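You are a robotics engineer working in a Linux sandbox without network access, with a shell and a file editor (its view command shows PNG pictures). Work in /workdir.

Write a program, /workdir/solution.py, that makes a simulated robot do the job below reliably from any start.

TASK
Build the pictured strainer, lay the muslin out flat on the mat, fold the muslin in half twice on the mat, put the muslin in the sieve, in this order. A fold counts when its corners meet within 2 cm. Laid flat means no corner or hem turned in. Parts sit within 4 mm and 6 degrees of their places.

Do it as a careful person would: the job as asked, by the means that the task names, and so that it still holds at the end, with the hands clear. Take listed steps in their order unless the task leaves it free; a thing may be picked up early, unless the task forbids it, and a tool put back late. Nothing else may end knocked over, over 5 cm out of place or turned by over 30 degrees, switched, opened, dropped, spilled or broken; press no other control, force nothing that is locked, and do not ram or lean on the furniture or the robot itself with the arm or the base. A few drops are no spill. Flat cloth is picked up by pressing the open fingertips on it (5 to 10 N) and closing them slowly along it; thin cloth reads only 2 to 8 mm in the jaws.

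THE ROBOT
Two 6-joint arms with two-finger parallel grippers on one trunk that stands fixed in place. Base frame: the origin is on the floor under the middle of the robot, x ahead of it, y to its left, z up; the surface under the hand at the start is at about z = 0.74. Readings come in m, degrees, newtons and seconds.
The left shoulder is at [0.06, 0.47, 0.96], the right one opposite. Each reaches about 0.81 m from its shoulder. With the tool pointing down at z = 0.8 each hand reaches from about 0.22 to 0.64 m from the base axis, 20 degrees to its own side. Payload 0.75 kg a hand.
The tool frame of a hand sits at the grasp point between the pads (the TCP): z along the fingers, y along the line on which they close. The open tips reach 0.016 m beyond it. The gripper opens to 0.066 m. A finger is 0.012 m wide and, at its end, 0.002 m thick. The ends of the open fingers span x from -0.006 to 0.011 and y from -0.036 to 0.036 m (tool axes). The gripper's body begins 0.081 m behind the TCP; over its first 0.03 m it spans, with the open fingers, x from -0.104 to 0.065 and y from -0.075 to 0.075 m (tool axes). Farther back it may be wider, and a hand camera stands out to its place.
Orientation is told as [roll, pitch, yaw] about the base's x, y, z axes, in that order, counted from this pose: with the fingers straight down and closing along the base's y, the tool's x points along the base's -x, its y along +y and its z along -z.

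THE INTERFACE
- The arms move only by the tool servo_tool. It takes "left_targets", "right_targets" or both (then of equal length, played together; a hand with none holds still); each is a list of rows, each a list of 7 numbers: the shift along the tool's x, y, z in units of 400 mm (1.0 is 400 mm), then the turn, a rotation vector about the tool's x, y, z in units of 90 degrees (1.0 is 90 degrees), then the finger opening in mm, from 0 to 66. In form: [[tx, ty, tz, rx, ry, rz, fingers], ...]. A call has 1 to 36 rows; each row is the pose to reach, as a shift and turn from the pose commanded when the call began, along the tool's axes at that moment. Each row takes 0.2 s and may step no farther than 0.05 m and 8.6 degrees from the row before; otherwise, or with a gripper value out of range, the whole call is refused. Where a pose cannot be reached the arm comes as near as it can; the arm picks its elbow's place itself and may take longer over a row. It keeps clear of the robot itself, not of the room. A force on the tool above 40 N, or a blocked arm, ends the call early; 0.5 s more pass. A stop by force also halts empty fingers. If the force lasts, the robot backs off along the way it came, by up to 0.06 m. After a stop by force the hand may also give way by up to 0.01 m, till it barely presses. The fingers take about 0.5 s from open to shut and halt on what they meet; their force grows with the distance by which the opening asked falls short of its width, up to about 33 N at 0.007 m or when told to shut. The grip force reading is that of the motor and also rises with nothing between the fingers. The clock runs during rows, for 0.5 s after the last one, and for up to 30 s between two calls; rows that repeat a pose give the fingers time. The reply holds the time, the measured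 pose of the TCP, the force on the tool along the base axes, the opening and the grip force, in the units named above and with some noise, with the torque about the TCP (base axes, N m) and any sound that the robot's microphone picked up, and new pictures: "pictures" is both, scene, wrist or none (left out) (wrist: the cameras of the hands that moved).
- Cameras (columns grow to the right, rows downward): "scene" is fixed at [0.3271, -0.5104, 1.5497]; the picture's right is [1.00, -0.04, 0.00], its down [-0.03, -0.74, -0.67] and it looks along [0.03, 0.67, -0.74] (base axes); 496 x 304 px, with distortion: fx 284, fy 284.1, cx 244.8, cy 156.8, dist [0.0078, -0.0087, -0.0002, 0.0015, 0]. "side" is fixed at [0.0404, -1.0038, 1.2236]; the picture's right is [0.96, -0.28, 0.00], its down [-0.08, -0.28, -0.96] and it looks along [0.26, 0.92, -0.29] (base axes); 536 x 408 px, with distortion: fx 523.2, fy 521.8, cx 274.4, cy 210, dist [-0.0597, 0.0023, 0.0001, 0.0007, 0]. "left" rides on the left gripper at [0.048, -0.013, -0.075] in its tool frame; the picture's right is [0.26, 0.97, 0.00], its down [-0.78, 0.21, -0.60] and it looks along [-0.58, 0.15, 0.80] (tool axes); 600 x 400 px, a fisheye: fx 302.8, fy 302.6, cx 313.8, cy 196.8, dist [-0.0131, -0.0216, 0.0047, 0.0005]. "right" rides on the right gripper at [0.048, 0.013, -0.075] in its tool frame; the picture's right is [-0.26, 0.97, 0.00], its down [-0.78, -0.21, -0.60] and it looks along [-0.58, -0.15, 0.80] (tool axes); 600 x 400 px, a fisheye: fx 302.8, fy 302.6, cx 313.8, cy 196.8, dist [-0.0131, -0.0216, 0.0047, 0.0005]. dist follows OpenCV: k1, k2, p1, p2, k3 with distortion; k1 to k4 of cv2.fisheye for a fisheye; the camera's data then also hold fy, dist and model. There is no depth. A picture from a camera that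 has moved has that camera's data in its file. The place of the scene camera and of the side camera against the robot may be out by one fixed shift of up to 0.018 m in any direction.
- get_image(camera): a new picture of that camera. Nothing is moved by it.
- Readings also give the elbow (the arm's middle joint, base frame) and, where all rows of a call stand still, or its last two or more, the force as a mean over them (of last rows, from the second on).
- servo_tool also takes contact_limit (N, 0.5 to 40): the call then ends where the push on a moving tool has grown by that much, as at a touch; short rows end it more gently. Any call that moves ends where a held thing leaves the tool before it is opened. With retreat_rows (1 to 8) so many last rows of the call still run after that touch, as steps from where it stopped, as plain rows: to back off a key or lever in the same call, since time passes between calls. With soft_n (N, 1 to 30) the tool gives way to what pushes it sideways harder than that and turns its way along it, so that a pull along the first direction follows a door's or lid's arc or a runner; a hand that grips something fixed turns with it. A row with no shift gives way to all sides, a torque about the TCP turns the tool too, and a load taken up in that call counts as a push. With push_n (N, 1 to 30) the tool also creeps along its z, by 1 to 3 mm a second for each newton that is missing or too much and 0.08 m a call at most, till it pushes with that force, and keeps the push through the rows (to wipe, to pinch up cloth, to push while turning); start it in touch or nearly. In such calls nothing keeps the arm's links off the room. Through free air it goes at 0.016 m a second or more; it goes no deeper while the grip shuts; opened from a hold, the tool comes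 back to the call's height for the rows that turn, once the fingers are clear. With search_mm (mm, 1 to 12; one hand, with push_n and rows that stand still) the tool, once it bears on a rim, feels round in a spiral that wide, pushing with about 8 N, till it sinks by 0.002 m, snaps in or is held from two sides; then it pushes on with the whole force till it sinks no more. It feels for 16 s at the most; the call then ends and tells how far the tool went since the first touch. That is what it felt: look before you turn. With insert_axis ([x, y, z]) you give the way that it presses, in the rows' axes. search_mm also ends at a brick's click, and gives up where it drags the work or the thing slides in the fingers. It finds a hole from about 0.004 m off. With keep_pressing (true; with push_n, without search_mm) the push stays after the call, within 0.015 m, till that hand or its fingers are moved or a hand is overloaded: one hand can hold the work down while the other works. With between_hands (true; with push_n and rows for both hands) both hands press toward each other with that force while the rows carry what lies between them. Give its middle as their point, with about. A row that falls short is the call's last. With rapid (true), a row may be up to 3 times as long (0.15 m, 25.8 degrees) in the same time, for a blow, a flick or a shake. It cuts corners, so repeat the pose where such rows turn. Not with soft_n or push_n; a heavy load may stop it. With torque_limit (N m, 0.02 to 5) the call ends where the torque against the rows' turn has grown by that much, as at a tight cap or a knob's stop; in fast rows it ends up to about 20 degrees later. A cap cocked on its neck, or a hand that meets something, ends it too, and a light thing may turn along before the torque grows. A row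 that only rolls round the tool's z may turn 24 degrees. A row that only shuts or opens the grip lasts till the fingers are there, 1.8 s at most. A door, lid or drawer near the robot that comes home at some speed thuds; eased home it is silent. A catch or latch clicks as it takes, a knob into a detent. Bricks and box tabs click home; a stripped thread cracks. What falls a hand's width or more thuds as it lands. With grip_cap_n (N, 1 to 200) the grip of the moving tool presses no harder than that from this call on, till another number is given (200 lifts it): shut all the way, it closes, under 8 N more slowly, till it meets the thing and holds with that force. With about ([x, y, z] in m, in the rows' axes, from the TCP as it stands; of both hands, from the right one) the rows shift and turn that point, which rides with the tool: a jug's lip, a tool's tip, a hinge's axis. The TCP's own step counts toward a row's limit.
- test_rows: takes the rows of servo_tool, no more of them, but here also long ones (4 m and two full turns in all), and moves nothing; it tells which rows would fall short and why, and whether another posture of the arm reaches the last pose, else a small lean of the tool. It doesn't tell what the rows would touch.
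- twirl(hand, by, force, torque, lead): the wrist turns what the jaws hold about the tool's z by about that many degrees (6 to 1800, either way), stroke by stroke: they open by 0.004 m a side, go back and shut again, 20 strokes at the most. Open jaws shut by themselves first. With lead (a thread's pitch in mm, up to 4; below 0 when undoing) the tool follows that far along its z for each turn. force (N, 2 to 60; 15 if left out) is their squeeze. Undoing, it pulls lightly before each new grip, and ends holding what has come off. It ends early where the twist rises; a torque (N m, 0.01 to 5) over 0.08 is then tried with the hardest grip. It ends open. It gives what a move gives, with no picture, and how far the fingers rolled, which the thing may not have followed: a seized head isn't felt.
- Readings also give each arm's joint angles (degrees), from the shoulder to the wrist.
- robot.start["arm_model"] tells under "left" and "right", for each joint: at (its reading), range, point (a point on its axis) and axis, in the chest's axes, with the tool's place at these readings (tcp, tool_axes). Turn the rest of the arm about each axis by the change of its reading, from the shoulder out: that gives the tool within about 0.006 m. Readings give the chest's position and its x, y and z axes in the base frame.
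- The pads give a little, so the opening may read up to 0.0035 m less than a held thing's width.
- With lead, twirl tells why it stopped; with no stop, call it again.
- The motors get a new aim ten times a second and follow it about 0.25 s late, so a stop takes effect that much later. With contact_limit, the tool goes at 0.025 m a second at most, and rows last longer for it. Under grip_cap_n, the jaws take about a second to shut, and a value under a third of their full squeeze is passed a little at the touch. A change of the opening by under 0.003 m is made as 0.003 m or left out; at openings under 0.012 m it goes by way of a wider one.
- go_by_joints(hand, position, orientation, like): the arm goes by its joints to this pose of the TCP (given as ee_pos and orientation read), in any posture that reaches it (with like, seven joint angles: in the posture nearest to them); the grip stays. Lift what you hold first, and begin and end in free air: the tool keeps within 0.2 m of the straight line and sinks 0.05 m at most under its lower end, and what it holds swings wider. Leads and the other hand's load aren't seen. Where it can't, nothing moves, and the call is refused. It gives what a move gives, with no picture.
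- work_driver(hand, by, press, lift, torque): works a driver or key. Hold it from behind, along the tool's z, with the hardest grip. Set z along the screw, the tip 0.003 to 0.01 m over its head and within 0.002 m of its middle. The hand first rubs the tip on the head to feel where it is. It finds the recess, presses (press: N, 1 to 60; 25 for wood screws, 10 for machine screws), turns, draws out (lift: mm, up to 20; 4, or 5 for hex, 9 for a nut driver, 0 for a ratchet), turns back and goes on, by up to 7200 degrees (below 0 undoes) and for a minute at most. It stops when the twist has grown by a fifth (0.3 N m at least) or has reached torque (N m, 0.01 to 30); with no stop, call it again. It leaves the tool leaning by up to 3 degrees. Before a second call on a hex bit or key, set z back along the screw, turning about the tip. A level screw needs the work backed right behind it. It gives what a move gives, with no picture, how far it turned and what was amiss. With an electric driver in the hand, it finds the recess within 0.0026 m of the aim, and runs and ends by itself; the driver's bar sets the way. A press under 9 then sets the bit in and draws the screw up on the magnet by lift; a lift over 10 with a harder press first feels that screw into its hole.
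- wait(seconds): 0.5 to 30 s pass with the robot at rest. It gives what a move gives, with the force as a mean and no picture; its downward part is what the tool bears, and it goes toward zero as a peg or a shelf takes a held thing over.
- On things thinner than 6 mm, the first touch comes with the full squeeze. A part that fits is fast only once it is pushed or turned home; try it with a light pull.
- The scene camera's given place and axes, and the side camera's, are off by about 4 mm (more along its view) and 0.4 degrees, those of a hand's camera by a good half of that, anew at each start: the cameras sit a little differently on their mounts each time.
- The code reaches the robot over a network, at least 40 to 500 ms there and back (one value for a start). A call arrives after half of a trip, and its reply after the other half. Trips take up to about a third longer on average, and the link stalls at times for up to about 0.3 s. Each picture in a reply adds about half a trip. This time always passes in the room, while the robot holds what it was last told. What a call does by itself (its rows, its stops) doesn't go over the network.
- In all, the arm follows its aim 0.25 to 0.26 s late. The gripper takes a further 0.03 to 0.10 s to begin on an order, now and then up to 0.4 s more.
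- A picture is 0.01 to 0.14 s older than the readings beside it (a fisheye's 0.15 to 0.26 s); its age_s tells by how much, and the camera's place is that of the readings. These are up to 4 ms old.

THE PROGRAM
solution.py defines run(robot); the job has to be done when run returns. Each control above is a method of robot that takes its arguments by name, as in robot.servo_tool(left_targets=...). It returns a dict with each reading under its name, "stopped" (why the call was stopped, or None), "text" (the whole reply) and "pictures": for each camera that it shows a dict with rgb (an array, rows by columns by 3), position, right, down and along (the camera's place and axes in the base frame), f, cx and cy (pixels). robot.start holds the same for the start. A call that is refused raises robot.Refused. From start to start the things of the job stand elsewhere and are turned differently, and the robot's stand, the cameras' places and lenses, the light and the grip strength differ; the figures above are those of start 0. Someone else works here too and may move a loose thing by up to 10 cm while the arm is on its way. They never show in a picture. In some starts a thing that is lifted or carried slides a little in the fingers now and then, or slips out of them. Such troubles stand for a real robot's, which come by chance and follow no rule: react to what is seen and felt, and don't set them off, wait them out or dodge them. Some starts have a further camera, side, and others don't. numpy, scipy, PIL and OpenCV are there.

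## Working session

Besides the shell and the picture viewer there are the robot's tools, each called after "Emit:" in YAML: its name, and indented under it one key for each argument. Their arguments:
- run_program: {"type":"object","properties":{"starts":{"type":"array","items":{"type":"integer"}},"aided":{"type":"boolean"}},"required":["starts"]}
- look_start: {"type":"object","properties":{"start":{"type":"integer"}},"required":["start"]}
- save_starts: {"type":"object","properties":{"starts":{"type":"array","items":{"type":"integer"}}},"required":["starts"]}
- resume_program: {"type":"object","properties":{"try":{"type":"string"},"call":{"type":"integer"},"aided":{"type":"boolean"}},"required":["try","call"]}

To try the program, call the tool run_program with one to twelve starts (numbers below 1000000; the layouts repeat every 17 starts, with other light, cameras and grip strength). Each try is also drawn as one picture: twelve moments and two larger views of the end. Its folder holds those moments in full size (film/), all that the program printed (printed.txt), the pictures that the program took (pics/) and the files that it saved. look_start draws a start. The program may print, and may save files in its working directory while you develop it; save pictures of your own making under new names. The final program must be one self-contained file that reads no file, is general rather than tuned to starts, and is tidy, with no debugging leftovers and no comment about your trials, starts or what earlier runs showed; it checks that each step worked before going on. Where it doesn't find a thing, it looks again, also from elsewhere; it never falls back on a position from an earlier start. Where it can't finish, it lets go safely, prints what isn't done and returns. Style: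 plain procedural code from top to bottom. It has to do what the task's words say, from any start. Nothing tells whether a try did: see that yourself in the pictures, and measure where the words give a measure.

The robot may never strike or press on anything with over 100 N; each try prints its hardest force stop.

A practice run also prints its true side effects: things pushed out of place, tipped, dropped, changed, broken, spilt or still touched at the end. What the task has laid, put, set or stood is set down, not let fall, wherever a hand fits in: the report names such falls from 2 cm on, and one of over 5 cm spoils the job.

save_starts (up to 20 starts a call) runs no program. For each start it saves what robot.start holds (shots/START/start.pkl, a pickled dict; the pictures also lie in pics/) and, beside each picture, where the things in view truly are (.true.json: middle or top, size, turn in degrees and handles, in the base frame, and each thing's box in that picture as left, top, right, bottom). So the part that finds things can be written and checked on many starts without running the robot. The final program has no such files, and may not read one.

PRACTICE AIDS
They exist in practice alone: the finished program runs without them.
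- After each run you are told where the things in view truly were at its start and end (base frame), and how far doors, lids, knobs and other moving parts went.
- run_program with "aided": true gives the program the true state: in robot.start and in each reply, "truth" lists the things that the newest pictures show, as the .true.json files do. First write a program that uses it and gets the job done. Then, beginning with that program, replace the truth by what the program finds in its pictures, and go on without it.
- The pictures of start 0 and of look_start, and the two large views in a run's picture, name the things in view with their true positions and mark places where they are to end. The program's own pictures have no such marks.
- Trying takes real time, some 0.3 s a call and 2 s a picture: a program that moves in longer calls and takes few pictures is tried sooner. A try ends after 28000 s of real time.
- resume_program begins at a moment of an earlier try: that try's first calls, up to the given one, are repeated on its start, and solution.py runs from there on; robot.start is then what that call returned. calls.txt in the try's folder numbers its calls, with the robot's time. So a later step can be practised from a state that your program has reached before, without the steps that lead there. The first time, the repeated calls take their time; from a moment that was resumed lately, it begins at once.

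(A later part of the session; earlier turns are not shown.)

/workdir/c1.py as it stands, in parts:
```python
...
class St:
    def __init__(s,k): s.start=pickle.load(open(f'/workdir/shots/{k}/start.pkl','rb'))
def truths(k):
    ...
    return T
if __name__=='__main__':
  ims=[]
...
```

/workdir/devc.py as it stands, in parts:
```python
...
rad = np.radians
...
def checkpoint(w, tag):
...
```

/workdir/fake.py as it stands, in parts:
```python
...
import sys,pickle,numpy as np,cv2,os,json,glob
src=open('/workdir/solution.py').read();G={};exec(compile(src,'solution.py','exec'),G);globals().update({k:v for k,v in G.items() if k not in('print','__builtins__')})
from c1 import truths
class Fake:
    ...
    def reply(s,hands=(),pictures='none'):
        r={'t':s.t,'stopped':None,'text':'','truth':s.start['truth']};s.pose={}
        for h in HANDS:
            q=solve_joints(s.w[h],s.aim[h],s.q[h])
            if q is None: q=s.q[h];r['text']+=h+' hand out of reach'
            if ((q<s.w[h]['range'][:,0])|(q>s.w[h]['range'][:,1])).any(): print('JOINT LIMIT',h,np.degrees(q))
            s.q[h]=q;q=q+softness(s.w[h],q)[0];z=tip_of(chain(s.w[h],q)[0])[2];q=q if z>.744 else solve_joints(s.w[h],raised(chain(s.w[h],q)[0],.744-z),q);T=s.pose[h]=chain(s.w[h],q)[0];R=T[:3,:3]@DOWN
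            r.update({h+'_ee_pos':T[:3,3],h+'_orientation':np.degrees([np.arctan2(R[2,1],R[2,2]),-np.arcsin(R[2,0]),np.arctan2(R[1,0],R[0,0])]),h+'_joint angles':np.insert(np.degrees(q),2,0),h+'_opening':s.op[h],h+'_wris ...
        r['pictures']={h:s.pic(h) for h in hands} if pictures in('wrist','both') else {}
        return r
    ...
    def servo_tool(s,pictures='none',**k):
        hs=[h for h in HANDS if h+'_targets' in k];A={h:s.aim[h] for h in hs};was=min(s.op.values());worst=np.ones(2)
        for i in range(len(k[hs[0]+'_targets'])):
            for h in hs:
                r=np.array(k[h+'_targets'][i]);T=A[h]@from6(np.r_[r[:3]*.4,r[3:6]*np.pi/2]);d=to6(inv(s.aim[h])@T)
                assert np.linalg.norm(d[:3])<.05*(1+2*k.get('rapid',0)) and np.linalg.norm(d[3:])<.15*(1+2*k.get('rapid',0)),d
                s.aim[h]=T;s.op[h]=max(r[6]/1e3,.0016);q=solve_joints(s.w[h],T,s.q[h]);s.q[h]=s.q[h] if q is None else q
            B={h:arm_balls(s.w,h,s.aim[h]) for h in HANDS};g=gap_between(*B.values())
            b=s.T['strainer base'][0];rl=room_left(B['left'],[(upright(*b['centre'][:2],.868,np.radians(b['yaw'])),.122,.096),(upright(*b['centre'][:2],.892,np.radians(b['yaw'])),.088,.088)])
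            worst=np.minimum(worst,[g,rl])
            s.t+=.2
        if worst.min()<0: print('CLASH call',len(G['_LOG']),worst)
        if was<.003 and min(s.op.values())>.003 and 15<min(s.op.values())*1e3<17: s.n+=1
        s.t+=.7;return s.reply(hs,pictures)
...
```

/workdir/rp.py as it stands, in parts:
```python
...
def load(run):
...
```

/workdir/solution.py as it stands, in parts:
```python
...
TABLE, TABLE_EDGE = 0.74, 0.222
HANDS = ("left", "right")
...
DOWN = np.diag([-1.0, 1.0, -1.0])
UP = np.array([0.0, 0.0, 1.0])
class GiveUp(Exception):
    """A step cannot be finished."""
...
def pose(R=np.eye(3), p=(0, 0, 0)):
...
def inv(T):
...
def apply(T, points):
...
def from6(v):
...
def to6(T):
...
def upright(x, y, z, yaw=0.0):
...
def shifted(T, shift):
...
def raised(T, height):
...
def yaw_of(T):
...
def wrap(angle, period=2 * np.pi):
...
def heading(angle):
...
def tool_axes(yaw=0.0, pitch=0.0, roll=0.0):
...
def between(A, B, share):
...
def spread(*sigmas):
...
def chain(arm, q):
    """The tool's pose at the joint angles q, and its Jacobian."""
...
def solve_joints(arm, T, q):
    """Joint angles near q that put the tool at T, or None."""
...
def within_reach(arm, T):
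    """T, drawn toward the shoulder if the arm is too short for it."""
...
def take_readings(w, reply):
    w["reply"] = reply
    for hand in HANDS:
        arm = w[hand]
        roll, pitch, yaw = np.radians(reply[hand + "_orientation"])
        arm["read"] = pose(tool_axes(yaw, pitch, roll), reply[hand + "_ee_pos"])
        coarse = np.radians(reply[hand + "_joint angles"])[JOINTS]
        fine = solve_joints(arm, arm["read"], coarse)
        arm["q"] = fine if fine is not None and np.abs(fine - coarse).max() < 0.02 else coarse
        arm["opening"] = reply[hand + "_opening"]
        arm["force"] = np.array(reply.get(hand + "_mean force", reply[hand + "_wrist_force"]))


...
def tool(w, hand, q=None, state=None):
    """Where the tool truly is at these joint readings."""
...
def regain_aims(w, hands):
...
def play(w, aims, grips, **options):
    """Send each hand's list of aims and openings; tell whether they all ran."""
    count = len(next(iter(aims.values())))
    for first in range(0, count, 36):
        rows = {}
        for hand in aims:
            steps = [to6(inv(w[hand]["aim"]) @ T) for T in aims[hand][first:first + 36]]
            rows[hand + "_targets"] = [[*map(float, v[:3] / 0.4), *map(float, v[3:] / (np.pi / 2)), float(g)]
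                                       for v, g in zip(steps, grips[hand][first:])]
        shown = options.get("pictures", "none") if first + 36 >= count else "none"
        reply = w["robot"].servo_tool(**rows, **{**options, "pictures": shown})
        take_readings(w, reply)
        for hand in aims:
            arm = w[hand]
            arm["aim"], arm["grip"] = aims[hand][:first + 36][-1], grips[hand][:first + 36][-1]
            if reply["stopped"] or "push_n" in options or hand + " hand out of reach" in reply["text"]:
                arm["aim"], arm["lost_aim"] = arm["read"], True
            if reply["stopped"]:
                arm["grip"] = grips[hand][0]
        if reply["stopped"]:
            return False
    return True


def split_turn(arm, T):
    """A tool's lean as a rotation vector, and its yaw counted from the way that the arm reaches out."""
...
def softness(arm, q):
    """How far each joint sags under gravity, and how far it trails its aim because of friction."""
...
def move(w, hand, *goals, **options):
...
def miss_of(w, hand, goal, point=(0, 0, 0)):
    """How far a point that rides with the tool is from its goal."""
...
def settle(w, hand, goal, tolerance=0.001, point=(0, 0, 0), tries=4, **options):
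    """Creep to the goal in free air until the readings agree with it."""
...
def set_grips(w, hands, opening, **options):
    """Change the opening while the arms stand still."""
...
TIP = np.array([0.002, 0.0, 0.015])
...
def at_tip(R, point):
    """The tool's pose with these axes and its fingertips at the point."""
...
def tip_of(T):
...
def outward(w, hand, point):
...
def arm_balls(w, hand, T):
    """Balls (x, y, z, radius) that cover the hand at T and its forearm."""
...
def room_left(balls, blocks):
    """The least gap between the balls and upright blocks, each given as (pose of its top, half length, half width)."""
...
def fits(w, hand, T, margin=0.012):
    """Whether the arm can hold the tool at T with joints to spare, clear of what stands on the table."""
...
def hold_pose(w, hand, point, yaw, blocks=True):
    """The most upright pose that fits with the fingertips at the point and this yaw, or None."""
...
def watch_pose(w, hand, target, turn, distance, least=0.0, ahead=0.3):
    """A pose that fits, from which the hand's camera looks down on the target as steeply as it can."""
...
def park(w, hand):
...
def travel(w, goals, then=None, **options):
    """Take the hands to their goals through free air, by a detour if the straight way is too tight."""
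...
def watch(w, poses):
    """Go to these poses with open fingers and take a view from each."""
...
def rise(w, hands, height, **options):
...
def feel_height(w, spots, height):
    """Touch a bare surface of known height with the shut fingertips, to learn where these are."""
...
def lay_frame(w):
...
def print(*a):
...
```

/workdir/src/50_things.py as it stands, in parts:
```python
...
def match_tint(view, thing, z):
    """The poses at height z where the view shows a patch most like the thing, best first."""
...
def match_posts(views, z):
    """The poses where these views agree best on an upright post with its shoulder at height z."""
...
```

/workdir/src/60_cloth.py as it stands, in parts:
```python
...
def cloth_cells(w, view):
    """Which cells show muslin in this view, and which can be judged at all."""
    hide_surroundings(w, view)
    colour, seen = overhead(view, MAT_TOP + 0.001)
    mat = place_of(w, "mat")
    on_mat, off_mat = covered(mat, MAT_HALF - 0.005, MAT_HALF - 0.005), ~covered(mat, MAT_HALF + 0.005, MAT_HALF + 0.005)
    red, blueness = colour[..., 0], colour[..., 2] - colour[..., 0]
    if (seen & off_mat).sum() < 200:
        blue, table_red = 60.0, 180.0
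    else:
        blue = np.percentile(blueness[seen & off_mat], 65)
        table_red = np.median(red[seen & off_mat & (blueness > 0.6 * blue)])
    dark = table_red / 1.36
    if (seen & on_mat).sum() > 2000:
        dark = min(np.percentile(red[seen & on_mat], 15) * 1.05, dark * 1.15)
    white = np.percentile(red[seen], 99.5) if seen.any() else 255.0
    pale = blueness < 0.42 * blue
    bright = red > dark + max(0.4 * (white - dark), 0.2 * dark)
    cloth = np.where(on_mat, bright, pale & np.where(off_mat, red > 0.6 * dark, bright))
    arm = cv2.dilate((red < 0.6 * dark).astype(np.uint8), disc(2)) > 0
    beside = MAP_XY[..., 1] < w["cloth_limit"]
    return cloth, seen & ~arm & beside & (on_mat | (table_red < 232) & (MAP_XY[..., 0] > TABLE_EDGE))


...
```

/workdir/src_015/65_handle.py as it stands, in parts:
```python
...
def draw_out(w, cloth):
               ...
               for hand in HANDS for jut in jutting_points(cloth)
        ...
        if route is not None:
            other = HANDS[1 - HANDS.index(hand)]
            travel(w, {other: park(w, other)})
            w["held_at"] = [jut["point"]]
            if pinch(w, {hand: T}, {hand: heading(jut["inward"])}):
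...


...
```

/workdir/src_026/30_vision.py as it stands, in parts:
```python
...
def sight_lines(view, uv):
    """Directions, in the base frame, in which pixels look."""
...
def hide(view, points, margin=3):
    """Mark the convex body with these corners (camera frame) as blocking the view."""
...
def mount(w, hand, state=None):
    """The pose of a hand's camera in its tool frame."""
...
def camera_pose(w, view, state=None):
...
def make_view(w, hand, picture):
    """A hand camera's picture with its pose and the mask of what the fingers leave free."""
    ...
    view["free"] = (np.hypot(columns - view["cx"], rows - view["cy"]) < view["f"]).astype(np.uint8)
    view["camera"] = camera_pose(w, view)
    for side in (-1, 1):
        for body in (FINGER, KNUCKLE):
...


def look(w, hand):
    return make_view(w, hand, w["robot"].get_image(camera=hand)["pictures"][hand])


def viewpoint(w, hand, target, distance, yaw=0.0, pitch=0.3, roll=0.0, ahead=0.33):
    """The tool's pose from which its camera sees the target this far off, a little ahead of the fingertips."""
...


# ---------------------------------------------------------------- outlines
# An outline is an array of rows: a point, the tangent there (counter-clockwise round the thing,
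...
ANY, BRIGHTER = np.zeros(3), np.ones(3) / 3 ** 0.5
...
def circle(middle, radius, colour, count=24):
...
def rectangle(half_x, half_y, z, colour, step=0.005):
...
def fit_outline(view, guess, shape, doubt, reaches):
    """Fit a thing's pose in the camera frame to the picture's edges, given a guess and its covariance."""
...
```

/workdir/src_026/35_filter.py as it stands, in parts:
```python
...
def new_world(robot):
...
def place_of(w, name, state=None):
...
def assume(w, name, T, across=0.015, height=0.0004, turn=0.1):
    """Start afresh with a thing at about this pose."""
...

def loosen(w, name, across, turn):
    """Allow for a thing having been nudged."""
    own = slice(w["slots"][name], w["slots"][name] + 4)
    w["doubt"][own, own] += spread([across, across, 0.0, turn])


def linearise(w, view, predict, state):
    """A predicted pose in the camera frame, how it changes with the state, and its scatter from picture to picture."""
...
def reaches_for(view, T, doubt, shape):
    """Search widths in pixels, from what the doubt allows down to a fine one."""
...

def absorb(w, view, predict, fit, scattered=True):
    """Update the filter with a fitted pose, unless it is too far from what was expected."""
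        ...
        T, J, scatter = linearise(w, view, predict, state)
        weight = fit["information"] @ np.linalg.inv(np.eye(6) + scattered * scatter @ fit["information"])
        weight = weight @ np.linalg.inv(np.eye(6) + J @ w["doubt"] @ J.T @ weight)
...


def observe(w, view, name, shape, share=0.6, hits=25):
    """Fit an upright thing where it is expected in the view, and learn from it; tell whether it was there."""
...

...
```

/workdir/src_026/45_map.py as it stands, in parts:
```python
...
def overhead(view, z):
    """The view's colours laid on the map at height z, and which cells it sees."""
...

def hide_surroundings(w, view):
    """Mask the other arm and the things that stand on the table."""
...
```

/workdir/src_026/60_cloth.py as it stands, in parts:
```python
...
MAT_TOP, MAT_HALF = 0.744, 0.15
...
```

```bash
cd /workdir && python3 - <<'E'
s=open('src/35_filter.py').read()
old=s[s.index('def observe('):]
new='''def observe(w, view, name, shape, seen_at=None, share=0.62, hits=25):
    """Fit an upright thing where it is expected in the view, or roughly seen, and learn from it; give the fit if it was there."""
    def predict(state):
        return inv(camera_pose(w, view, state)) @ place_of(w, name, state)

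    guess, J, scatter = linearise(w, view, predict, w["state"])
    doubt = J @ w["doubt"] @ J.T + scatter
    guess = guess if seen_at is None else inv(view["camera"]) @ seen_at
    fit = fit_outline(view, guess, shape, doubt, reaches_for(view, guess, doubt, shape))
    good = fit["share"] >= share and fit["hits"] >= hits and absorb(w, view, predict, fit)
    w["last_fit"] = fit  # DEV
    if not w.get("quiet"): print("observe", name, view["hand"], good, fit["hits"], round(fit["share"], 2), round(fit.get("surprise", -1), 1), w["state"][w["slots"][name]:][:4])  # DEV
    return fit if good else None
'''
s=s.replace(old,new)
s=s.replace('''def loosen(w, name, across, turn):
    """Allow for a thing having been nudged."""
    own = slice(w["slots"][name], w["slots"][name] + 4)
    w["doubt"][own, own] += spread([across, across, 0.0, turn])''','''def loosen(w, name, across, turn, height=0.0):
    """Allow for a thing having been nudged."""
    own = slice(w["slots"][name], w["slots"][name] + 4)
    w["doubt"][own, own] += spread([across, across, height, turn])''')
s=s.replace('def absorb(w, view, predict, fit, scattered=True):','def absorb(w, view, predict, fit):').replace('scattered * scatter','scatter')
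open('src/35_filter.py','w').write(s)

s=open('src/45_map.py').read()
old=s[s.index('def hide_surroundings'):]
new='''def without_surroundings(w, view, above=TABLE, spared=None):
    """A copy of the view with the other arm masked, and what stands higher than `above`."""
    view = dict(view, free=view["free"].copy(), camera=camera_pose(w, view))
    to_camera = inv(view["camera"])
    for *middle, radius in view["other arm"]:
        hide(view, apply(to_camera, middle + 1.4 * radius * np.vstack([np.eye(3), -np.eye(3)])))
    for name, (top, half_x, half_y) in w["blocks"].items():
        if name != spared and top[2, 3] > above:
            corners = [[x, y, z] for x in (-half_x, half_x) for y in (-half_y, half_y) for z in (0, above - top[2, 3])]
            hide(view, apply(to_camera @ top, corners))
    return view
'''
s=s.replace(old,new); open('src/45_map.py','w').write(s)
s=open('src/60_cloth.py').read()
s=s.replace('''    hide_surroundings(w, view)
    colour, seen = overhead(view, MAT_TOP + 0.001)''','''    colour, seen = overhead(without_surroundings(w, view), MAT_TOP + 0.001)''')
open('src/60_cloth.py','w').write(s)
s=open('src/30_vision.py').read()
s=s.replace('''    view["camera"] = camera_pose(w, view)
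    for side in (-1, 1):''','''    other = HANDS[1 - HANDS.index(hand)]
    view["camera"], view["other arm"] = camera_pose(w, view), arm_balls(w, other, tool(w, other))
    for side in (-1, 1):''')
i=s.index('def viewpoint');j=s.index('# ---------------------------------------------------------------- outlines')
s=s[:i]+s[j:]
open('src/30_vision.py','w').write(s)
E
cat > src/52_find.py <<'E'


# ---------------------------------------------------------------- finding the rigid things

SURVEY = [((0.35, 0.40), 0.0), ((0.36, 0.64), 1.0), ((0.53, 0.62), 0.0), ((0.50, 0.56), -1.1), ((0.50, 0.40), 0.9),
          ((0.42, 0.10), 0.9), ((0.42, 0.12), -1.2)]
FARTHER = [((0.52, 0.70), 1.0), ((0.32, 0.74), -0.8), ((0.60, 0.45), 0.0), ((0.30, 0.50), 2.2), ((0.50, 0.22), 0.0)]
LANDMARKS = ("base", "hopper", "sieve", "mat")


def note_block(w, name):
    thing = THINGS[name]
    if name != "mat":
        w["blocks"][name] = (raised(place_of(w, name), thing["above"]), *thing["half"])


def spot(w, view, name, seen_at=None, **limits):
    """Look for a thing where it is expected in the view; give the fit if it was there."""
    thing = THINGS[name]
    clear = without_surroundings(w, view, place_of(w, name)[2, 3] + thing["above"] + 0.003, name)
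    fit = observe(w, clear, name, thing["shape"], seen_at, **limits)
    view["camera"] = clear["camera"]
    if fit:
        note_block(w, name)
    return fit


def view_of(w, target, turn, distance=0.32, ahead=0.62, hand="left"):
    """Take a view of the target from the nearest of these turns that the arm can do."""
    for own in sorted(np.arange(-2.4, 2.5, 0.3), key=lambda own: abs(own - turn)):
        T = watch_pose(w, hand, target, own, distance, ahead=ahead)
        if T is not None:
            return watch(w, {hand: T})[0]
    return look(w, hand)


def learn_from_landmarks(w, view):
    """Find the large things by their tints and fit them, which also calibrates the arm."""
    for name in LANDMARKS:
        thing = THINGS[name]
        matches = match_tint(without_surroundings(w, view, np.inf), thing, thing["top"])
        known = name in w["found"]
        if matches and not known:
            assume(w, name, matches[0], 0.05, 0.001 if name == "hopper" else 0.0004, 0.2)
        if matches:
            place = place_of(w, name)
            rough = upright(*matches[0][:3, 3], yaw_of(place) + wrap(yaw_of(matches[0]) - yaw_of(place), thing["period"]))
            if spot(w, view, name, rough, hits=25 if name == "mat" else 50):
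                w["found"].add(name)
                continue
        if known and len(w["found"]) > 2 and np.trace(w["doubt"][:6, :6]) < 0.03 ** 2:
            spot(w, view, name)


def locate(w, name, views, z, height_doubt):
    """Search these views for a thing at about height z, and take the place that they confirm best; tell whether any did."""
    thing = THINGS[name]
    for view in views:
        view["camera"] = camera_pose(w, view)
    if name in POSTS:
        others = [w["blocks"][other][0][:2, 3] for other in POSTS if other != name and other in w["blocks"]]
        guesses = [T for T in match_posts(views, z) if all(np.linalg.norm(T[:2, 3] - xy) > 0.025 for xy in others)][:5]
    else:
        guesses = [T for view in views for T in match_tint(view, thing, z)]
    assume(w, name, upright(0, 0, z))
    before, best = (w["state"], w["doubt"]), (0.0, None)
    w["quiet"] = True  # DEV
    for T in guesses:
        w["state"], w["doubt"] = before[0].copy(), before[1].copy()
        assume(w, name, T, 0.005, height_doubt, 0.05)
        fits_seen = [fit for view in views if (fit := spot(w, view, name, share=0.68))]
        merit = sum(fit["hits"] * fit["share"] ** 2 for fit in fits_seen) * (len(fits_seen) > 1)
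        best = max(best, (merit, (w["state"], w["doubt"])), key=lambda option: option[0])
    w["quiet"] = False  # DEV
    w["state"], w["doubt"] = best[1] or before
    print("locate", name, len(guesses), round(best[0]), w["state"][w["slots"][name]:][:4])  # DEV
    w["blocks"].pop(name, None)
    if best[0] > 0:
        w["found"].add(name)
        note_block(w, name)
    return best[0] > 0


def survey(w):
    """Look over the table until the arm is calibrated and every rigid thing is found."""
    w["blocks"]["unknown"], w["found"], views = (upright(0.6, 0.4, 0.88), 0.4, 0.6), set(), []
    travel(w, {"right": park(w, "right")})
    for (x, y), turn in SURVEY + FARTHER:
        views.append(view_of(w, [x, y, 0.78], turn))
        unknown = w["blocks"].pop("unknown")
        learn_from_landmarks(w, views[-1])
        if len(views) >= len(SURVEY):
            for name in (name for name in THINGS if name not in w["found"]):
                locate(w, name, views, THINGS[name]["top"], 0.001)
            if len(w["found"]) == len(THINGS):
                w["blocks"]["stand"] = (raised(place_of(w, "hopper"), -0.002), 0.11, 0.095)
                return
        w["blocks"]["unknown"] = unknown
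    raise GiveUp("cannot find: " + ", ".join(sorted(set(THINGS) - w["found"])))


def find_again(w, name):
    """Find a thing that is not where it was: look round its last place first, then all over the table."""
    last, thing, views = place_of(w, name), THINGS[name], []
    w["blocks"][name] = (raised(last, thing["above"]), *np.add(thing["half"], 0.08))
    z = min(last[2, 3], thing["top"]) if name not in w["placed"] else last[2, 3]
    for (x, y), turn in [(last[:2, 3], turn) for turn in (0.7, -0.7, 1.8)] + SURVEY + FARTHER:
        views.append(view_of(w, [x, y, z - thing["below"] / 2], turn))
        if len(views) > 1 and locate(w, name, views[-4:], z, 0.0004 if name in ("base", "mat") else 0.008):
            return
        w["blocks"][name] = (raised(last, thing["above"]), *np.add(thing["half"], 0.08))
    raise GiveUp("cannot find the %s again" % name)
E
cat > src/55_build.py <<'E'


# ---------------------------------------------------------------- building the strainer

HELD_DOUBT = spread([0.0015, 0.001, 0.003], np.radians([3.0, 3.0, 1.5]))


def grasps_of(w, name):
    """The left tool's poses that grip a part where it stands, each with its lean."""
    place = place_of(w, name)
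    if name in POSTS:
        way = outward(w, "left", place[:3, 3])
        return [(pose(R, place[:3, 3] - UP * 0.011 - R @ [0.003, 0, 0]), lean) for lean in (0.0, 0.12, 0.24, 0.36)
                for R in (tool_axes(way + turn, -lean) for turn in np.arange(-1.2, 1.3, 0.3))]
    radius, depth, count = {"dish": (0.0375, 0.013, 12), "can": (0.0265, 0.018, 12), "hopper": (0.0925, -0.0008, 4),
                            "sieve": (0.0835, 0.02, 4)}[name]
    return [(at_tip(tool_axes(angle + flip), place[:3, 3] + radius * heading(angle) - UP * depth), 0.0)
            for angle in yaw_of(place) + np.arange(count) * 2 * np.pi / count for flip in (-np.pi / 2, np.pi / 2)]


def open_for(name):
    return 38.0 if name in POSTS else 26.0 if name in ("dish", "can", "hopper") else 30.0


def finger_room(w, T, opening):
    """The least gap between the open fingers and what stands there."""
    tips = [[0.003, side * (opening / 2000 + out), z, radius] for side in (-1, 1)
            for out, z, radius in ((0.0, 0.008, 0.008), (0.004, -0.01, 0.013), (0.008, -0.035, 0.018))]
    return room_left(np.c_[apply(T, np.array(tips)[:, :3]), np.array(tips)[:, 3]], w["blocks"].values())


def seat_of(w, job, turn):
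    """Where a part belongs, turned by this much."""
    return place_of(w, job["on"]) @ upright(*job["at"], turn)


def choose_grasp(w, job):
    """The grip (the tool's pose in the part's frame) and the turn of the seat that suit both ends of the way."""
    name, options = job["part"], []
    place, period = place_of(w, name), THINGS[name]["period"]
    unturned = wrap(yaw_of(place) - yaw_of(place_of(w, job["on"])))
    for T, lean in grasps_of(w, name):
        if not (fits(w, "left", T, 0.002) and fits(w, "left", raised(T, 0.035), 0.002)):
            continue
        for turn in np.arange(-np.pi, np.pi, period) if period else unturned + np.array([0.0, 0.7, -0.7]):
            goal = seat_of(w, job, turn) @ inv(place) @ T
            ends = [split_turn(w["left"], end)[2] - outward(w, "left", end[:3, 3]) for end in (T, goal)]
            if fits(w, "left", goal, 0.002) and fits(w, "left", raised(goal, 0.04), 0.002):
                room = min(finger_room(w, T, open_for(name)), room_left(arm_balls(w, "left", T), w["blocks"].values()), 0.02)
                near = max(0.26 - np.linalg.norm(goal[:2, 3] - w["left"]["points"][1][:2]), 0)
                options.append((4 * lean - 60 * room + 8 * near + 0.1 * (ends[0] ** 2 + ends[1] ** 2) + abs(wrap(turn - unturned))
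                                + 2 * (abs(ends[1] - ends[0]) > 2) + w["chance"].uniform(0, 0.1), inv(place) @ T, turn))
    if not options:
        raise GiveUp("no way to grip the " + name)
    return min(options, key=lambda option: option[0])[1:]


def last_view(w):
    pictures = w["reply"]["pictures"]
    return make_view(w, "left", pictures["left"]) if "left" in pictures else look(w, "left")


def take(w, name, grip):
    """Grip a part; give its pose in the tool's frame, or None if it was not there."""
    over = raised(place_of(w, name) @ grip, 0.03 + max(THINGS[name]["above"] - tip_of(grip)[2] - 0.015, 0))
    start = tool(w, "left")
    height = max(start[2, 3], over[2, 3] + 0.03)
    travel(w, {"left": within_reach(w["left"], raised(over, min(height - over[2, 3], 0.06)))}, {"left": [over]},
           grip=open_for(name), learn=True, pictures="wrist")
    loosen(w, name, 0.001, 0.005)
    if not spot(w, last_view(w), name, share=0.55):
        return None
    w["blocks"].pop(name)
    goal = place_of(w, name) @ grip
    move(w, "left", raised(goal, over[2, 3] - goal[2, 3] - 0.012), goal, step=0.012, learn=True)
    settle(w, "left", goal, 0.0012, TIP, 2)
    print("at grasp", miss_of(w, "left", goal, TIP) * 1e3, w["left"]["force"])  # DEV
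    held = inv(tool(w, "left")) @ place_of(w, name)
    if np.linalg.norm(miss_of(w, "left", goal, TIP)) < 0.005:
        set_grips(w, ["left"], 0.0)
        print("gripped", w["left"]["opening"], w["reply"]["left_grasp_force"])  # DEV
        if holds(w, name):
            return held
    release(w, name)
    return None


def holds(w, name):
    """Whether the opening is what the part's wall or shaft gives."""
    width = 0.018 if name in POSTS else 0.009 if name == "sieve" else 0.003
    return max(width - 0.0045, 0.0005) < w["left"]["opening"] < width + 0.004


def release(w, name):
    """Open the fingers and lift them clear."""
    T = tool(w, "left")
    set_grips(w, ["left"], min(open_for(name), 1000 * w["left"]["opening"] + 16))
    for _ in range(3):
        if move(w, "left", raised(T, 0.03), within_reach(w["left"], raised(T, 0.06)), step=0.02):
            break
    regain_aims(w, ["left"])


def pose_in_hand(w, view, name, guess):
    """Fit the held part's pose in the tool's frame, trying slides and tilts if it is not as guessed; or None."""
    shape, to_camera = THINGS[name]["shape"], inv(mount(w, "left"))
    slips = [np.zeros(6)] + [np.r_[0, 0, slide, np.radians([about_x, about_y, 0])] for slide in (0.0, 0.006, 0.012)
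                             for about_x, about_y in ((0, 0), (5, 0), (-5, 0), (11, 0), (-11, 0), (0, 6), (0, -6), (0, 13), (0, -13))]
    best = {"share": 0.0, "hits": 0}
    for slip in slips:
        held = pose(p=TIP / 2) @ from6(slip) @ pose(p=-TIP / 2) @ guess
        G = np.stack([to6(inv(held) @ from6(d * 1e-6) @ held) / 1e-6 for d in np.eye(6)], 1)
        doubt = G @ HELD_DOUBT @ G.T
        fit = fit_outline(view, to_camera @ held, shape, doubt, reaches_for(view, to_camera @ held, doubt, shape))
        best = max(best, fit, key=lambda own: own["share"] * own["hits"])
        if best["share"] > 0.8:
            break
    print("in hand", name, best["hits"], round(best["share"], 2), slip, *([] if best["hits"] == 0 else [(to6(inv(to_camera) @ best["pose"] @ inv(guess)) * [1e3, 1e3, 1e3, 57.3, 57.3, 57.3]).round(1)]), w["left"]["opening"])  # DEV
    return inv(to_camera) @ best["pose"] if best["share"] > 0.5 and best["hits"] > 15 else None


def beyond_block(block, points):
    """How far points lie outside a block, seen from above."""
    top, half_x, half_y = block
    return np.linalg.norm(np.maximum(np.abs(apply(inv(top), points)[..., :2]) - [half_x, half_y], 0), axis=-1)


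def footprint(name, place, step=0.01):
    return apply(place, rectangle(*THINGS[name]["half"], 0, ANY, step)[:, :3])


def way_over(w, name, start, seat):
    """The part's poses that lift it clear of the others and bring it over its seat."""
    thing = THINGS[name]
    lifted = raised(start, 0.07 if name == "hopper" else 0.025)
    taller = [block for block in w["blocks"].values() if block[0][2, 3] > lifted[2, 3] - thing["below"]]
    asides = [shifted(lifted, 0.02 * (k > 0) * heading(k * np.pi / 4)) for k in range(9)]
    aside = max(asides, key=lambda T: min([0.02] + [beyond_block(block, footprint(name, T)).min() for block in taller]))
    swept = np.vstack([footprint(name, between(aside, seat, share)) for share in np.linspace(0, 1, 25)])
    tops = [block[0][2, 3] for block in w["blocks"].values() if beyond_block(block, swept).min() < 0.02]
    height = max(max(tops + [TABLE]) + 0.016 + thing["below"], lifted[2, 3], seat[2, 3] + 0.025)
    return [lifted, raised(aside, min(0.01, height - aside[2, 3])), *(raised(T, height - T[2, 3]) for T in (aside, seat))]


def hide_held(w, view, name, held):
    thing = THINGS[name]
    plan = rectangle(*thing["half"], 0, ANY, 0.04)[:, :3] if thing["period"] else circle([0, 0, 0], thing["half"][0], ANY, 10)[:, :3]
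    corners = [[x, y, 0] for x in (-thing["half"][0], thing["half"][0]) for y in (-thing["half"][1], thing["half"][1])]
    plan = np.array(corners) if thing["period"] else 1.05 * plan
    lowest = plan * (0.1 if name == "hopper" else 1) - UP * thing["below"]
    hide(view, apply(inv(mount(w, "left")) @ held, np.vstack([plan + UP * thing["above"], lowest])))


def aim_afresh(w, job, held):
    """From the last picture, measure the part in the hand and what it goes on; give its pose, or None if it is gone."""
    view, name = last_view(w), job["part"]
    fitted = pose_in_hand(w, view, name, held)
    if fitted is None and not holds(w, name):
        return None
    held = held if fitted is None else fitted
    hide_held(w, view, name, held)
    loosen(w, job["on"], 0.001, 0.003)
    job["seen"] = bool(spot(w, view, job["on"], share=0.55, hits=20))
    return held


def lower_in(w, job, goal, foot):
    """Lower the part from just above its seat until it rests; give how much too high it stays."""
    entry = raised(goal, job["depth"] + 0.003)
    move(w, "left", entry, step=0.006, learn=True)
    settle(w, "left", entry, 0.0006, foot)
    print("at entry", miss_of(w, "left", entry, foot) * 1e3, w["left"]["force"])  # DEV
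    for height in (job["depth"] / 2 - 0.001, -0.003):
        move(w, "left", raised(goal, height), step=0.003)
        print("lowered", round(height * 1e3), miss_of(w, "left", goal, foot) * 1e3, w["left"]["force"])  # DEV
        if miss_of(w, "left", goal, foot)[2] > height + 0.0035:
            break
    return miss_of(w, "left", goal, foot)[2]


def bring(w, job, held, turn):
    """Carry the held part to its seat and set it down; tell whether it stayed in the hand all the way."""
    name = job["part"]
    start = tool(w, "left") @ held
    route = [within_reach(w["left"], T @ inv(held)) for T in way_over(w, name, start, seat_of(w, job, turn))]
    for leg, step in ((route[:1], 0.01), (route[1:], 0.03)):
        for _ in range(3):
            if move(w, "left", *leg, step=step, pictures="wrist" if step > 0.02 else "none") or not holds(w, name):
                break
            regain_aims(w, ["left"])
            leg = leg[-2:]
        if not holds(w, name):
            return False
    part_state(w, name, "over", held)  # DEV
    held = aim_afresh(w, job, held)
    if held is None:
        return False
    part_state(w, name, "measured", held)  # DEV
    for attempt in range(5):
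        goal = seat_of(w, job, turn) @ inv(held)
        move(w, "left", raised(goal, job["depth"] + 0.009), step=0.015, learn=True, pictures="wrist")
        held = aim_afresh(w, job, held)
        if held is None:
            return False
        part_state(w, name, "near", held)  # DEV
        goal = shifted(seat_of(w, job, turn) @ inv(held), 0.0012 * (attempt > 1) * heading(2.1 * attempt))
        foot = apply(held, [0, 0, -0.1 if name in POSTS else 0])
        if lower_in(w, job, goal, foot) < max(job["depth"] / 2, 0.003):
            break
        regain_aims(w, ["left"])
    assume(w, name, upright(*(tool(w, "left") @ held)[:3, 3], yaw_of(seat_of(w, job, turn))), 0.002, 0.003, 0.02)
    release(w, name)
    return True


def sits(w, job):
    """Whether a picture shows the part in its seat."""
    name, thing = job["part"], THINGS[job["part"]]
    note_block(w, name)
    place = place_of(w, name)
    turn = split_turn(w["left"], tool(w, "left"))[2] - outward(w, "left", place[:3, 3])
    for own in (turn, turn - np.sign(turn) * 1.2):
        view = view_of(w, place[:3, 3] - UP * 0.02, own, 0.3 if thing["period"] else 0.19, 0.5)
        loosen(w, job["on"], 0.001, 0.003)
        spot(w, view, job["on"], share=0.55)
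        if spot(w, view, name):
            off = inv(seat_of(w, job, 0.0)) @ place_of(w, name)
            print("off seat", name, off[:3, 3] * 1e3, np.degrees(wrap(yaw_of(off), thing["period"] or 7)))  # DEV
            part_state(w, name, "set")  # DEV
            return (np.linalg.norm(off[:2, 3]) < 0.0032 and abs(off[2, 3]) < 0.003
                    and (not thing["period"] or abs(wrap(yaw_of(off), thing["period"])) < 0.07))
    find_again(w, name)
    return False


def fit_part(w, job):
    """Pick a part up, set it in its seat and check it, several times if need be."""
    name = job["part"]
    for _ in range(5):
        w["blocks"].pop(name, None)
        grip, turn = choose_grasp(w, job)
        note_block(w, name)
        print("PART", name, np.degrees(turn).round(), np.degrees(split_turn(w["left"], place_of(w, name) @ grip)).round(), grip[:3, 3])  # DEV
        held = take(w, name, grip)
        if held is None or not bring(w, job, held, turn):
            rise(w, ["left"], 0.04)
            find_again(w, name)
        elif w["placed"].add(name) or sits(w, job):
            return
    raise GiveUp("the %s does not sit in its place" % name)


def build_strainer(w):
    """Fit the parts in the leaflet's order; a job tells the part, what it goes on and where, and how deep it sinks in."""
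    w["placed"] = set()
    fit_part(w, {"part": "dish", "on": "base", "at": (0, 0, 0.018), "depth": 0.006})
    fit_part(w, {"part": "can", "on": "base", "at": (0, 0, 0.049), "depth": 0.0})
    shoulder = w["left"]["points"][1]
    posts = sorted(POSTS, key=lambda name: place_of(w, name)[0, 3])
    holes = sorted(HOLES, key=lambda hole: apply(place_of(w, "base"), hole)[:2] @ [1.0, 0.1])
    for name, hole in zip(posts, holes):
        fit_part(w, {"part": name, "on": "base", "at": hole + UP * 0.1, "depth": 0.011})
    fit_part(w, {"part": "hopper", "on": "base", "at": (0, 0, 0.102), "depth": 0.011})
    fit_part(w, {"part": "sieve", "on": "hopper", "at": (0, 0, 0.034), "depth": 0.01})
E
cat >> devc.py <<'E'

TRUE_NAME = {"base": "strainer base", "dish": "drip dish", "can": "catch can", "hopper": "tin hopper", "sieve": "sieve", "mat": "mat", **dict.fromkeys(POSTS, "strainer post")}
def part_state(w, name, tag, held=None):
    T = tool(w, "left") @ held if held is not None else place_of(w, name); th = THINGS[name]
    c = apply(T, [0, 0, (th["above"] - th["below"]) / 2]); b = truth(w, "strainer base"); ts = truth(w, TRUE_NAME[name])
    if not ts: print("  true", name, tag, "not in view"); return
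    t = min(ts, key=lambda t: np.linalg.norm(t["centre"] - c))
    if b: w["true_base"] = b[0]
    b = w["true_base"]; B = upright(*b["centre"][:2], .756, rad(b["yaw"])); own = place_of(w, "base"); own = upright(*own[:3, 3], yaw_of(B) + wrap(yaw_of(own) - yaw_of(B), np.pi))
    print("  true", name, tag, "in base", (apply(inv(B), t["centre"]) * 1e3).round(1), "yaw", wrap(rad(t["yaw"] - b["yaw"]), th["period"] or 7).round(3), "tilt", t.get("tilt"), "believed", (apply(inv(own), c) * 1e3).round(1), "tilt", np.degrees(np.arccos(min(T[2, 2], 1))).round(1), "base", b["centre"], b["yaw"])
E
cat > t10.py <<'E'

def run(robot):
    w = new_world(robot); w["chance"] = np.random.default_rng(0); w["true_base"] = truth(w, "strainer base")[0]
    regain_aims(w, HANDS)
    survey(w)
    for n in THINGS: part_state(w, n, "surveyed")
    feel_height(w, {"left": hold_pose(w, "left", apply(lay_frame(w), [-.03, .1, 0]), yaw_of(lay_frame(w)))}, MAT_TOP)
    checkpoint(w, "surveyed")
    build_strainer(w)
_fit_part = fit_part
def fit_part(w, job):
    checkpoint(w, job["part"]); _fit_part(w, job)
E
cat > fake2.py <<'E'
"""kinematic stand-in with a ray-cast picture of the rigid parts"""
import sys,pickle,numpy as np,cv2,os,json,glob
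src=open('/workdir/solution.py').read();G={};exec(compile(src,'solution.py','exec'),G);globals().update({k:v for k,v in G.items() if k not in('print','__builtins__')})
from c1 import truths
WOOD,OR,YE,GR,WH=(225,185,125),(205,140,100),(235,195,50),(80,160,95),(235,235,235)
def box(h,z0,z1,c,at=(0,0),holes=()): return ('b',h,z0,z1,c,at,holes)
def cyl(r,z0,z1,c,holes=()): return ('c',(r,r),z0,z1,c,(0,0),holes)
BODY={'mat':[box((.15,.15),-.004,0,(105,105,105))],'base':[box((.122,.085),-.016,0,OR,holes=[(*h[:2],.0065) for h in HOLES]+[(0,0,.041)]),box((.118,.08),-.016,-.006,(120,80,60))],
 'dish':[cyl(.039,-.024,0,YE,[(0,0,.036)]),cyl(.036,-.024,-.021,(200,160,30))],'can':[cyl(.028,-.052,0,(220,220,220),[(0,0,.025)]),cyl(.025,-.052,-.049,(170,170,170))],
 'post':[cyl(.009,-.1,0,WOOD),cyl(.006,-.111,.009,WOOD),cyl(.0045,0,.011,WOOD)],
 'hopper':[box((.12,.096),-.002,0,WH,holes=[(*h[:2],.007) for h in HOLES]),box((.04,.04),-.03,-.002,WH)]+[box((.0015,.05),0,.01,(190,190,190),(s*.0925,0)) for s in(-1,1)]+[box((.05,.0015),0,.01,(190,190,190),(0,s*.0925)) for s in(-1,1)],
 'sieve':[box((.0045,.088),-.034,0,GR,(s*.0835,0)) for s in(-1,1)]+[box((.088,.0045),-.034,0,GR,(0,s*.0835)) for s in(-1,1)]+[box((.079,.079),-.034,-.03,(130,135,140))],
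 'board':[box((.115,.08),-.008,0,WOOD),box((.04,.048),0,.012,WOOD,(-.0625,0))],'stand':[box((.11,.095),-.008,0,WOOD)]}
def render(p,cam,things):
    uv=np.stack(np.indices((400,600))[::-1],-1).astype(float);d=sight_lines(dict(p,camera=cam),uv).reshape(-1,3).astype(np.float32);o=cam[:3,3]
    im=np.tile(np.float32([140,178,205]),(len(d),1));best=np.full(len(d),9,np.float32)
    for n,T in things.items():
        R=T[:3,:3];oo=R.T@(o-T[:3,3]);body=BODY[n.split()[0]];rad_=max(np.linalg.norm([b[1][0]+abs(b[5][0]),b[1][1]+abs(b[5][1]),max(-b[2],b[3])]) for b in body)
        dd=d@R.astype(np.float32);idx=np.flatnonzero(np.linalg.norm(np.cross(dd,oo),axis=1)<rad_);dd=dd[idx]+1e-9
        for kind,h,z0,z1,c,at,holes in body:
            O=oo-[*at,0];tz=np.sort(np.c_[(z0-O[2])/dd[:,2],(z1-O[2])/dd[:,2]],1)
            def circ(x,y,r):
                a=(dd[:,:2]**2).sum(1);b=dd[:,:2]@(O[:2]-[x,y]);q=b*b-a*(((O[:2]-[x,y])**2).sum()-r*r);s=np.sqrt(np.maximum(q,0));return np.where(q>0,(-b-s)/a,9),np.where(q>0,(-b+s)/a,-9)
            if kind=='b':
                t=np.sort(np.stack([(-np.array(h)-O[:2])/dd[:,:2],(np.array(h)-O[:2])/dd[:,:2]],-1),-1);a,b=t[...,0].max(1),t[...,1].min(1)
            else: a,b=circ(0,0,h[0])
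            t0,t1=np.maximum(a,tz[:,0]),np.minimum(b,tz[:,1]);sh=np.where(a>tz[:,0],.75,1.)
            for hole in holes:
                a,b=circ(*hole);ins=(a<t0)&(t0<b);t0=np.where(ins,b,t0);sh=np.where(ins,.6,sh)
            hit=(t0<t1)&(t0>0)&(t0<best[idx]);best[idx[hit]]=t0[hit];im[idx[hit]]=sh[hit,None]*c
    return cv2.GaussianBlur(im.reshape(400,600,3),(0,0),.8).astype(np.uint8)
class Fake:
    class Refused(Exception): pass
    def __init__(s,k,events=None):
        s.start=pickle.load(open(f'/workdir/shots/{k}/start.pkl','rb'));T=truths(k);s.th={};s.events=events or (lambda s:0)
        for n in THINGS:
            t=T[TRUE_NAME[n]];t=[x for x in t if 'centre' in x][int(n[-1])-1 if n in POSTS else 0];s.th[n]=upright(*t['centre'][:2],THINGS[n]['top'],np.radians(t['yaw']))
        s.th['board']=raised(s.th['dish'],-.024)@upright(-.065,-.036,0);s.th['stand']=raised(s.th['hopper'],-.058)
        s.start['truth']=s.truth();s.w=new_world(s);s.aim={h:s.w[h]['read'] for h in HANDS};s.op={h:.066 for h in HANDS};s.t=0;s.q={h:s.w[h]['q'] for h in HANDS};s.held=None;s.np=0
        s.err=np.random.default_rng(k).normal(size=6)*np.radians([.6,.6,.6,2,2,2])
    def truth(s): return [dict(name=TRUE_NAME[n],centre=apply(T,[0,0,(THINGS[n]['above']-THINGS[n]['below'])/2]).round(4).tolist(),yaw=round(float(np.degrees(yaw_of(T))),1),tilt=0) for n,T in s.th.items() if n in THINGS]
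    def pic(s,h):
        p=dict(s.start['pictures'][h]);p['rgb']=render(p,s.true[h]@s.w[h]['mount'],s.th);s.np+=1
        v=make_view(dict(s.w,**{h:dict(s.w[h],opening=s.op[h])}),h,p);cv2.imwrite('p%03d.png'%len(G['_LOG']),(p['rgb']*v['free'][...,None])[...,::-1]);return p
    def floor(s):
        if not s.held: return .744-tip_of(s.true['left'])[2]
        n,H=s.held;T=s.true['left']@H;B=s.th['base'];loc=apply(inv(B),T[:3,3])
        if np.abs(loc[:2]).max()>.11: return -1
        foot=apply(inv(B)@T,[0,0,-.1 if n in POSTS else 0])
        if n in POSTS: z=.1 if np.linalg.norm(HOLES[:,:2]-foot[:2],axis=1).min()<.0018 else .111
        else: z={'dish':.018,'can':.049,'hopper':.102,'sieve':.136}[n]
        return z-loc[2]
    def reply(s,hands=(),pictures='none'):
        r={'t':s.t,'stopped':None,'text':''};s.true=getattr(s,'true',{})
        for h in HANDS:
            q=solve_joints(s.w[h],s.aim[h],s.q[h])
            if q is None: q=s.q[h];r['text']+=h+' hand out of reach';print('OUT OF REACH',len(G['_LOG']))
            if ((q<s.w[h]['range'][:,0])|(q>s.w[h]['range'][:,1])).any(): print('JOINT LIMIT',len(G['_LOG']),h,np.degrees(q))
            s.q[h]=q;q=q+softness(s.w[h],q)[0];e=s.err*(h=='left');s.true[h]=chain(s.w[h],q+e)[0]
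            if h=='left' and s.floor()>0: s.true[h]=raised(s.true[h],s.floor());q=solve_joints(s.w[h],s.true[h],q+e)-e
            T=chain(s.w[h],q)[0];R=T[:3,:3]@DOWN
            r.update({h+'_ee_pos':T[:3,3],h+'_orientation':np.degrees([np.arctan2(R[2,1],R[2,2]),-np.arcsin(R[2,0]),np.arctan2(R[1,0],R[0,0])]),h+'_joint angles':np.insert(np.degrees(q),2,0),h+'_wrist_force':[0,0,0],h+'_grasp_force':0})
        L=s.true['left']
        if s.held: s.th[s.held[0]]=L@s.held[1]
        if s.op['left']>.022 or s.held and s.op['left']>s.width+.003: s.held=None
        elif not s.held and s.op['left']<.002:
            for n in THINGS:
                p=apply(inv(s.th[n]),tip_of(L));d=np.linalg.norm(p[:2]) if not THINGS[n]['period'] else np.abs(p[:2]).max()
                want={'dish':.0375,'can':.0265,'hopper':.0925,'sieve':.0835,'post':0}.get(n.split()[0],9)
                if abs(d-want)<.009 and -.04<p[2]<THINGS[n]['above']: s.held=(n,inv(L)@s.th[n]);s.width={'post':.017,'sieve':.008}.get(n.split()[0],.002)
        if s.held: s.op['left']=s.width
        s.events(s)
        r.update({h+'_opening':s.op[h] for h in HANDS});r['truth']=s.truth()
        r['pictures']={h:s.pic(h) for h in hands} if pictures in('wrist','both') else {}
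        return r
    def go_by_joints(s,hand,position,orientation,like):
        r,p,y=np.radians(orientation);s.aim[hand]=pose(tool_axes(y,p,r),position);s.t+=1;return s.reply()
    def get_image(s,camera): return {'pictures':{camera:s.pic(camera)} if camera in HANDS else {}}
    def wait(s,seconds): return s.reply()
    def servo_tool(s,pictures='none',**k):
        hs=[h for h in HANDS if h+'_targets' in k];A={h:s.aim[h] for h in hs};worst=(1,'')
        for i in range(len(k[hs[0]+'_targets'])):
            for h in hs:
                r=np.array(k[h+'_targets'][i]);T=A[h]@from6(np.r_[r[:3]*.4,r[3:6]*np.pi/2]);d=to6(inv(s.aim[h])@T)
                assert np.linalg.norm(d[:3])<.05 and np.linalg.norm(d[3:])<.15,d
                s.aim[h]=T;s.op[h]=r[6]/1e3;q=solve_joints(s.w[h],T,s.q[h]);s.q[h]=s.q[h] if q is None else q
            L=chain(s.w['left'],s.q['left']+s.err+softness(s.w['left'],s.q['left'])[0])[0];B=arm_balls(s.w,'left',L)[1:]
            for n in THINGS:
                if not s.held or n!=s.held[0]:
                    blk=(raised(s.th[n],THINGS[n]['above']),*THINGS[n]['half']);worst=min(worst,(room_left(B,[blk]),n))
                    if s.held and n not in('mat','base') and (L@s.held[1])[2,3]-THINGS[s.held[0]]['below']<blk[0][2,3]-.003 and beyond_block(blk,footprint(s.held[0],L@s.held[1])*1).min()==0 and np.linalg.norm((L@s.held[1]-s.th['base'])[:2,3])>.006: worst=min(worst,(-.001,'held '+n))
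            s.t+=.2
        if worst[0]<0: print('CLASH call',len(G['_LOG']),worst)
        s.t+=.7;return s.reply(hs,pictures)
def go(k,events=None):
    os.makedirs(f'/tmp/fk/{k}',exist_ok=True);os.chdir(f'/tmp/fk/{k}');[os.remove(f) for f in glob.glob('*')]
    G['_LOG'].clear();G['_OUT'].clear();print('start',k);G['run'](Fake(k,events))
if __name__=='__main__':
    for k in map(int,sys.argv[1:]): go(k)
E
./mk t10.py && time python3 fake2.py 0 && cut -c1-190 /tmp/fk/0/log.txt | head -120
```

```text
start 0
Traceback (most recent call last):
  File "solution.py", line 2117, in run
    try: _run(_Rec(robot))
         ~~~~^^^^^^^^^^^^^
  File "solution.py", line 2083, in run
    survey(w)
    ~~~~~~^^^
  File "solution.py", line 1073, in survey
    raise GiveUp("cannot find: " + ", ".join(sorted(set(THINGS) - w["found"])))
GiveUp: cannot find: base, sieve

wall 63 cpu 69  "solution.py", line 1073, in survey
    raise GiveUp("cannot find: " + ", ".join(sorted(set(THINGS) - w["found"])))
GiveUp: cannot find: base, sieve

[  4   8.4] observe hopper left True 115 0.98 0.2 [0.3342 0.6641 0.806  1.5803]
[  5  13.1] observe hopper left True 166 1.0 0.5 [0.3329 0.6633 0.806  1.5856]
[  6  16.8] observe hopper left True 87 0.76 13.4 [0.3329 0.6635 0.806  1.591 ]
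[  6  16.8] observe mat left False 21 0.31 -1 [0.624 0.435 0.744 1.47 ]
[  7  20.7] observe hopper left False 42 0.51 -1 [0.3329 0.6635 0.806  1.591 ]
[  9  28.3] observe mat left True 89 1.0 0.1 [0.411  0.0084 0.744  0.2825]
[ 10  33.6] observe mat left True 87 0.99 1.6 [0.4106 0.0091 0.744  0.2803]
[ 10  33.6] locate base 0 0 [0.    0.    0.756 0.   ]
[ 10  33.6] locate dish 4 358 [ 0.5915  0.5433  0.7724 -0.    ]
[ 10  33.6] locate can 14 287 [ 0.5065  0.5709  0.7999 -0.    ]
[ 10  33.6] locate sieve 0 0 [0.    0.    0.774 0.   ]
[ 10  33.6] locate post 1 5 162 [ 0.5757  0.6464  0.8602 -0.    ]
[ 10  33.6] locate post 2 5 160 [ 0.5169  0.6405  0.8599 -0.    ]
[ 10  33.6] locate post 3 4 151 [0.5723 0.6897 0.8601 0.    ]
[ 10  33.6] locate post 4 2 144 [0.5132 0.6857 0.8601 0.    ]
[ 11  40.7] observe hopper left True 86 0.68 15.3 [0.3328 0.6613 0.806  1.5878]
[ 11  40.7] observe mat left False 0 0.0 -1 [0.4075 0.0075 0.7439 0.2756]
[ 11  40.7] locate base 0 0 [0.    0.    0.756 0.   ]
[ 11  40.7] locate sieve 0 0 [0.    0.    0.774 0.   ]
[ 12  45.0] observe hopper left False 38 0.33 -1 [0.3328 0.6613 0.806  1.5878]
[ 12  45.0] observe hopper left True 111 1.0 1.2 [0.3329 0.6613 0.8059 1.5871]
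[ 12  45.0] observe mat left False 0 0.0 -1 [0.4075 0.0075 0.7439 0.2758]
[ 12  45.0] locate base 0 0 [0.    0.    0.756 0.   ]
[ 12  45.0] locate sieve 0 0 [0.    0.    0.774 0.   ]
[ 13  48.3] observe hopper left False 38 0.45 -1 [0.3329 0.6613 0.8059 1.5871]
[ 13  48.3] observe hopper left True 83 1.0 0.3 [0.3329 0.6614 0.8059 1.5867]
[ 13  48.3] observe mat left True 29 1.0 0.0 [0.4076 0.0075 0.7439 0.2756]
[ 13  48.3] locate base 0 0 [0.    0.    0.756 0.   ]
[ 13  48.3] locate sieve 0 0 [0.    0.    0.774 0.   ]
[ 14  53.8] observe hopper left True 58 0.98 0.5 [0.3329 0.6614 0.8059 1.5865]
[ 14  53.8] observe mat left True 41 1.0 0.0 [0.4075 0.0075 0.7439 0.2755]
[ 14  53.8] locate base 0 0 [0.    0.    0.756 0.   ]
[ 14  53.8] locate sieve 0 0 [0.    0.    0.774 0.   ]
[ 15  60.1] observe hopper left True 44 0.96 0.3 [0.3329 0.6614 0.806  1.5865]
[ 15  60.1] observe mat left False 34 0.55 -1 [0.4076 0.0075 0.7439 0.2756]
[ 15  60.1] observe mat left True 58 0.98 0.0 [0.4076 0.0075 0.7439 0.2756]
[ 15  60.1] locate base 0 0 [0.    0.    0.756 0.   ]
[ 15  60.1] locate sieve 0 0 [0.    0.    0.774 0.   ]
Traceback (most recent call last):
  File "solution.py", line 2117, in run
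    try: _run(_Rec(robot))
         ~~~~^^^^^^^^^^^^^
  File "solution.py", line 2083, in run
    survey(w)
    ~~~~~~^^^
  File "solution.py", line 1073, in survey
    raise GiveUp("cannot find: " + ", ".join(sorted(set(THINGS) - w["found"])))
GiveUp: cannot find: base, sieve

real	1m3.333s
user	1m8.413s
sys	0m1.052s
```

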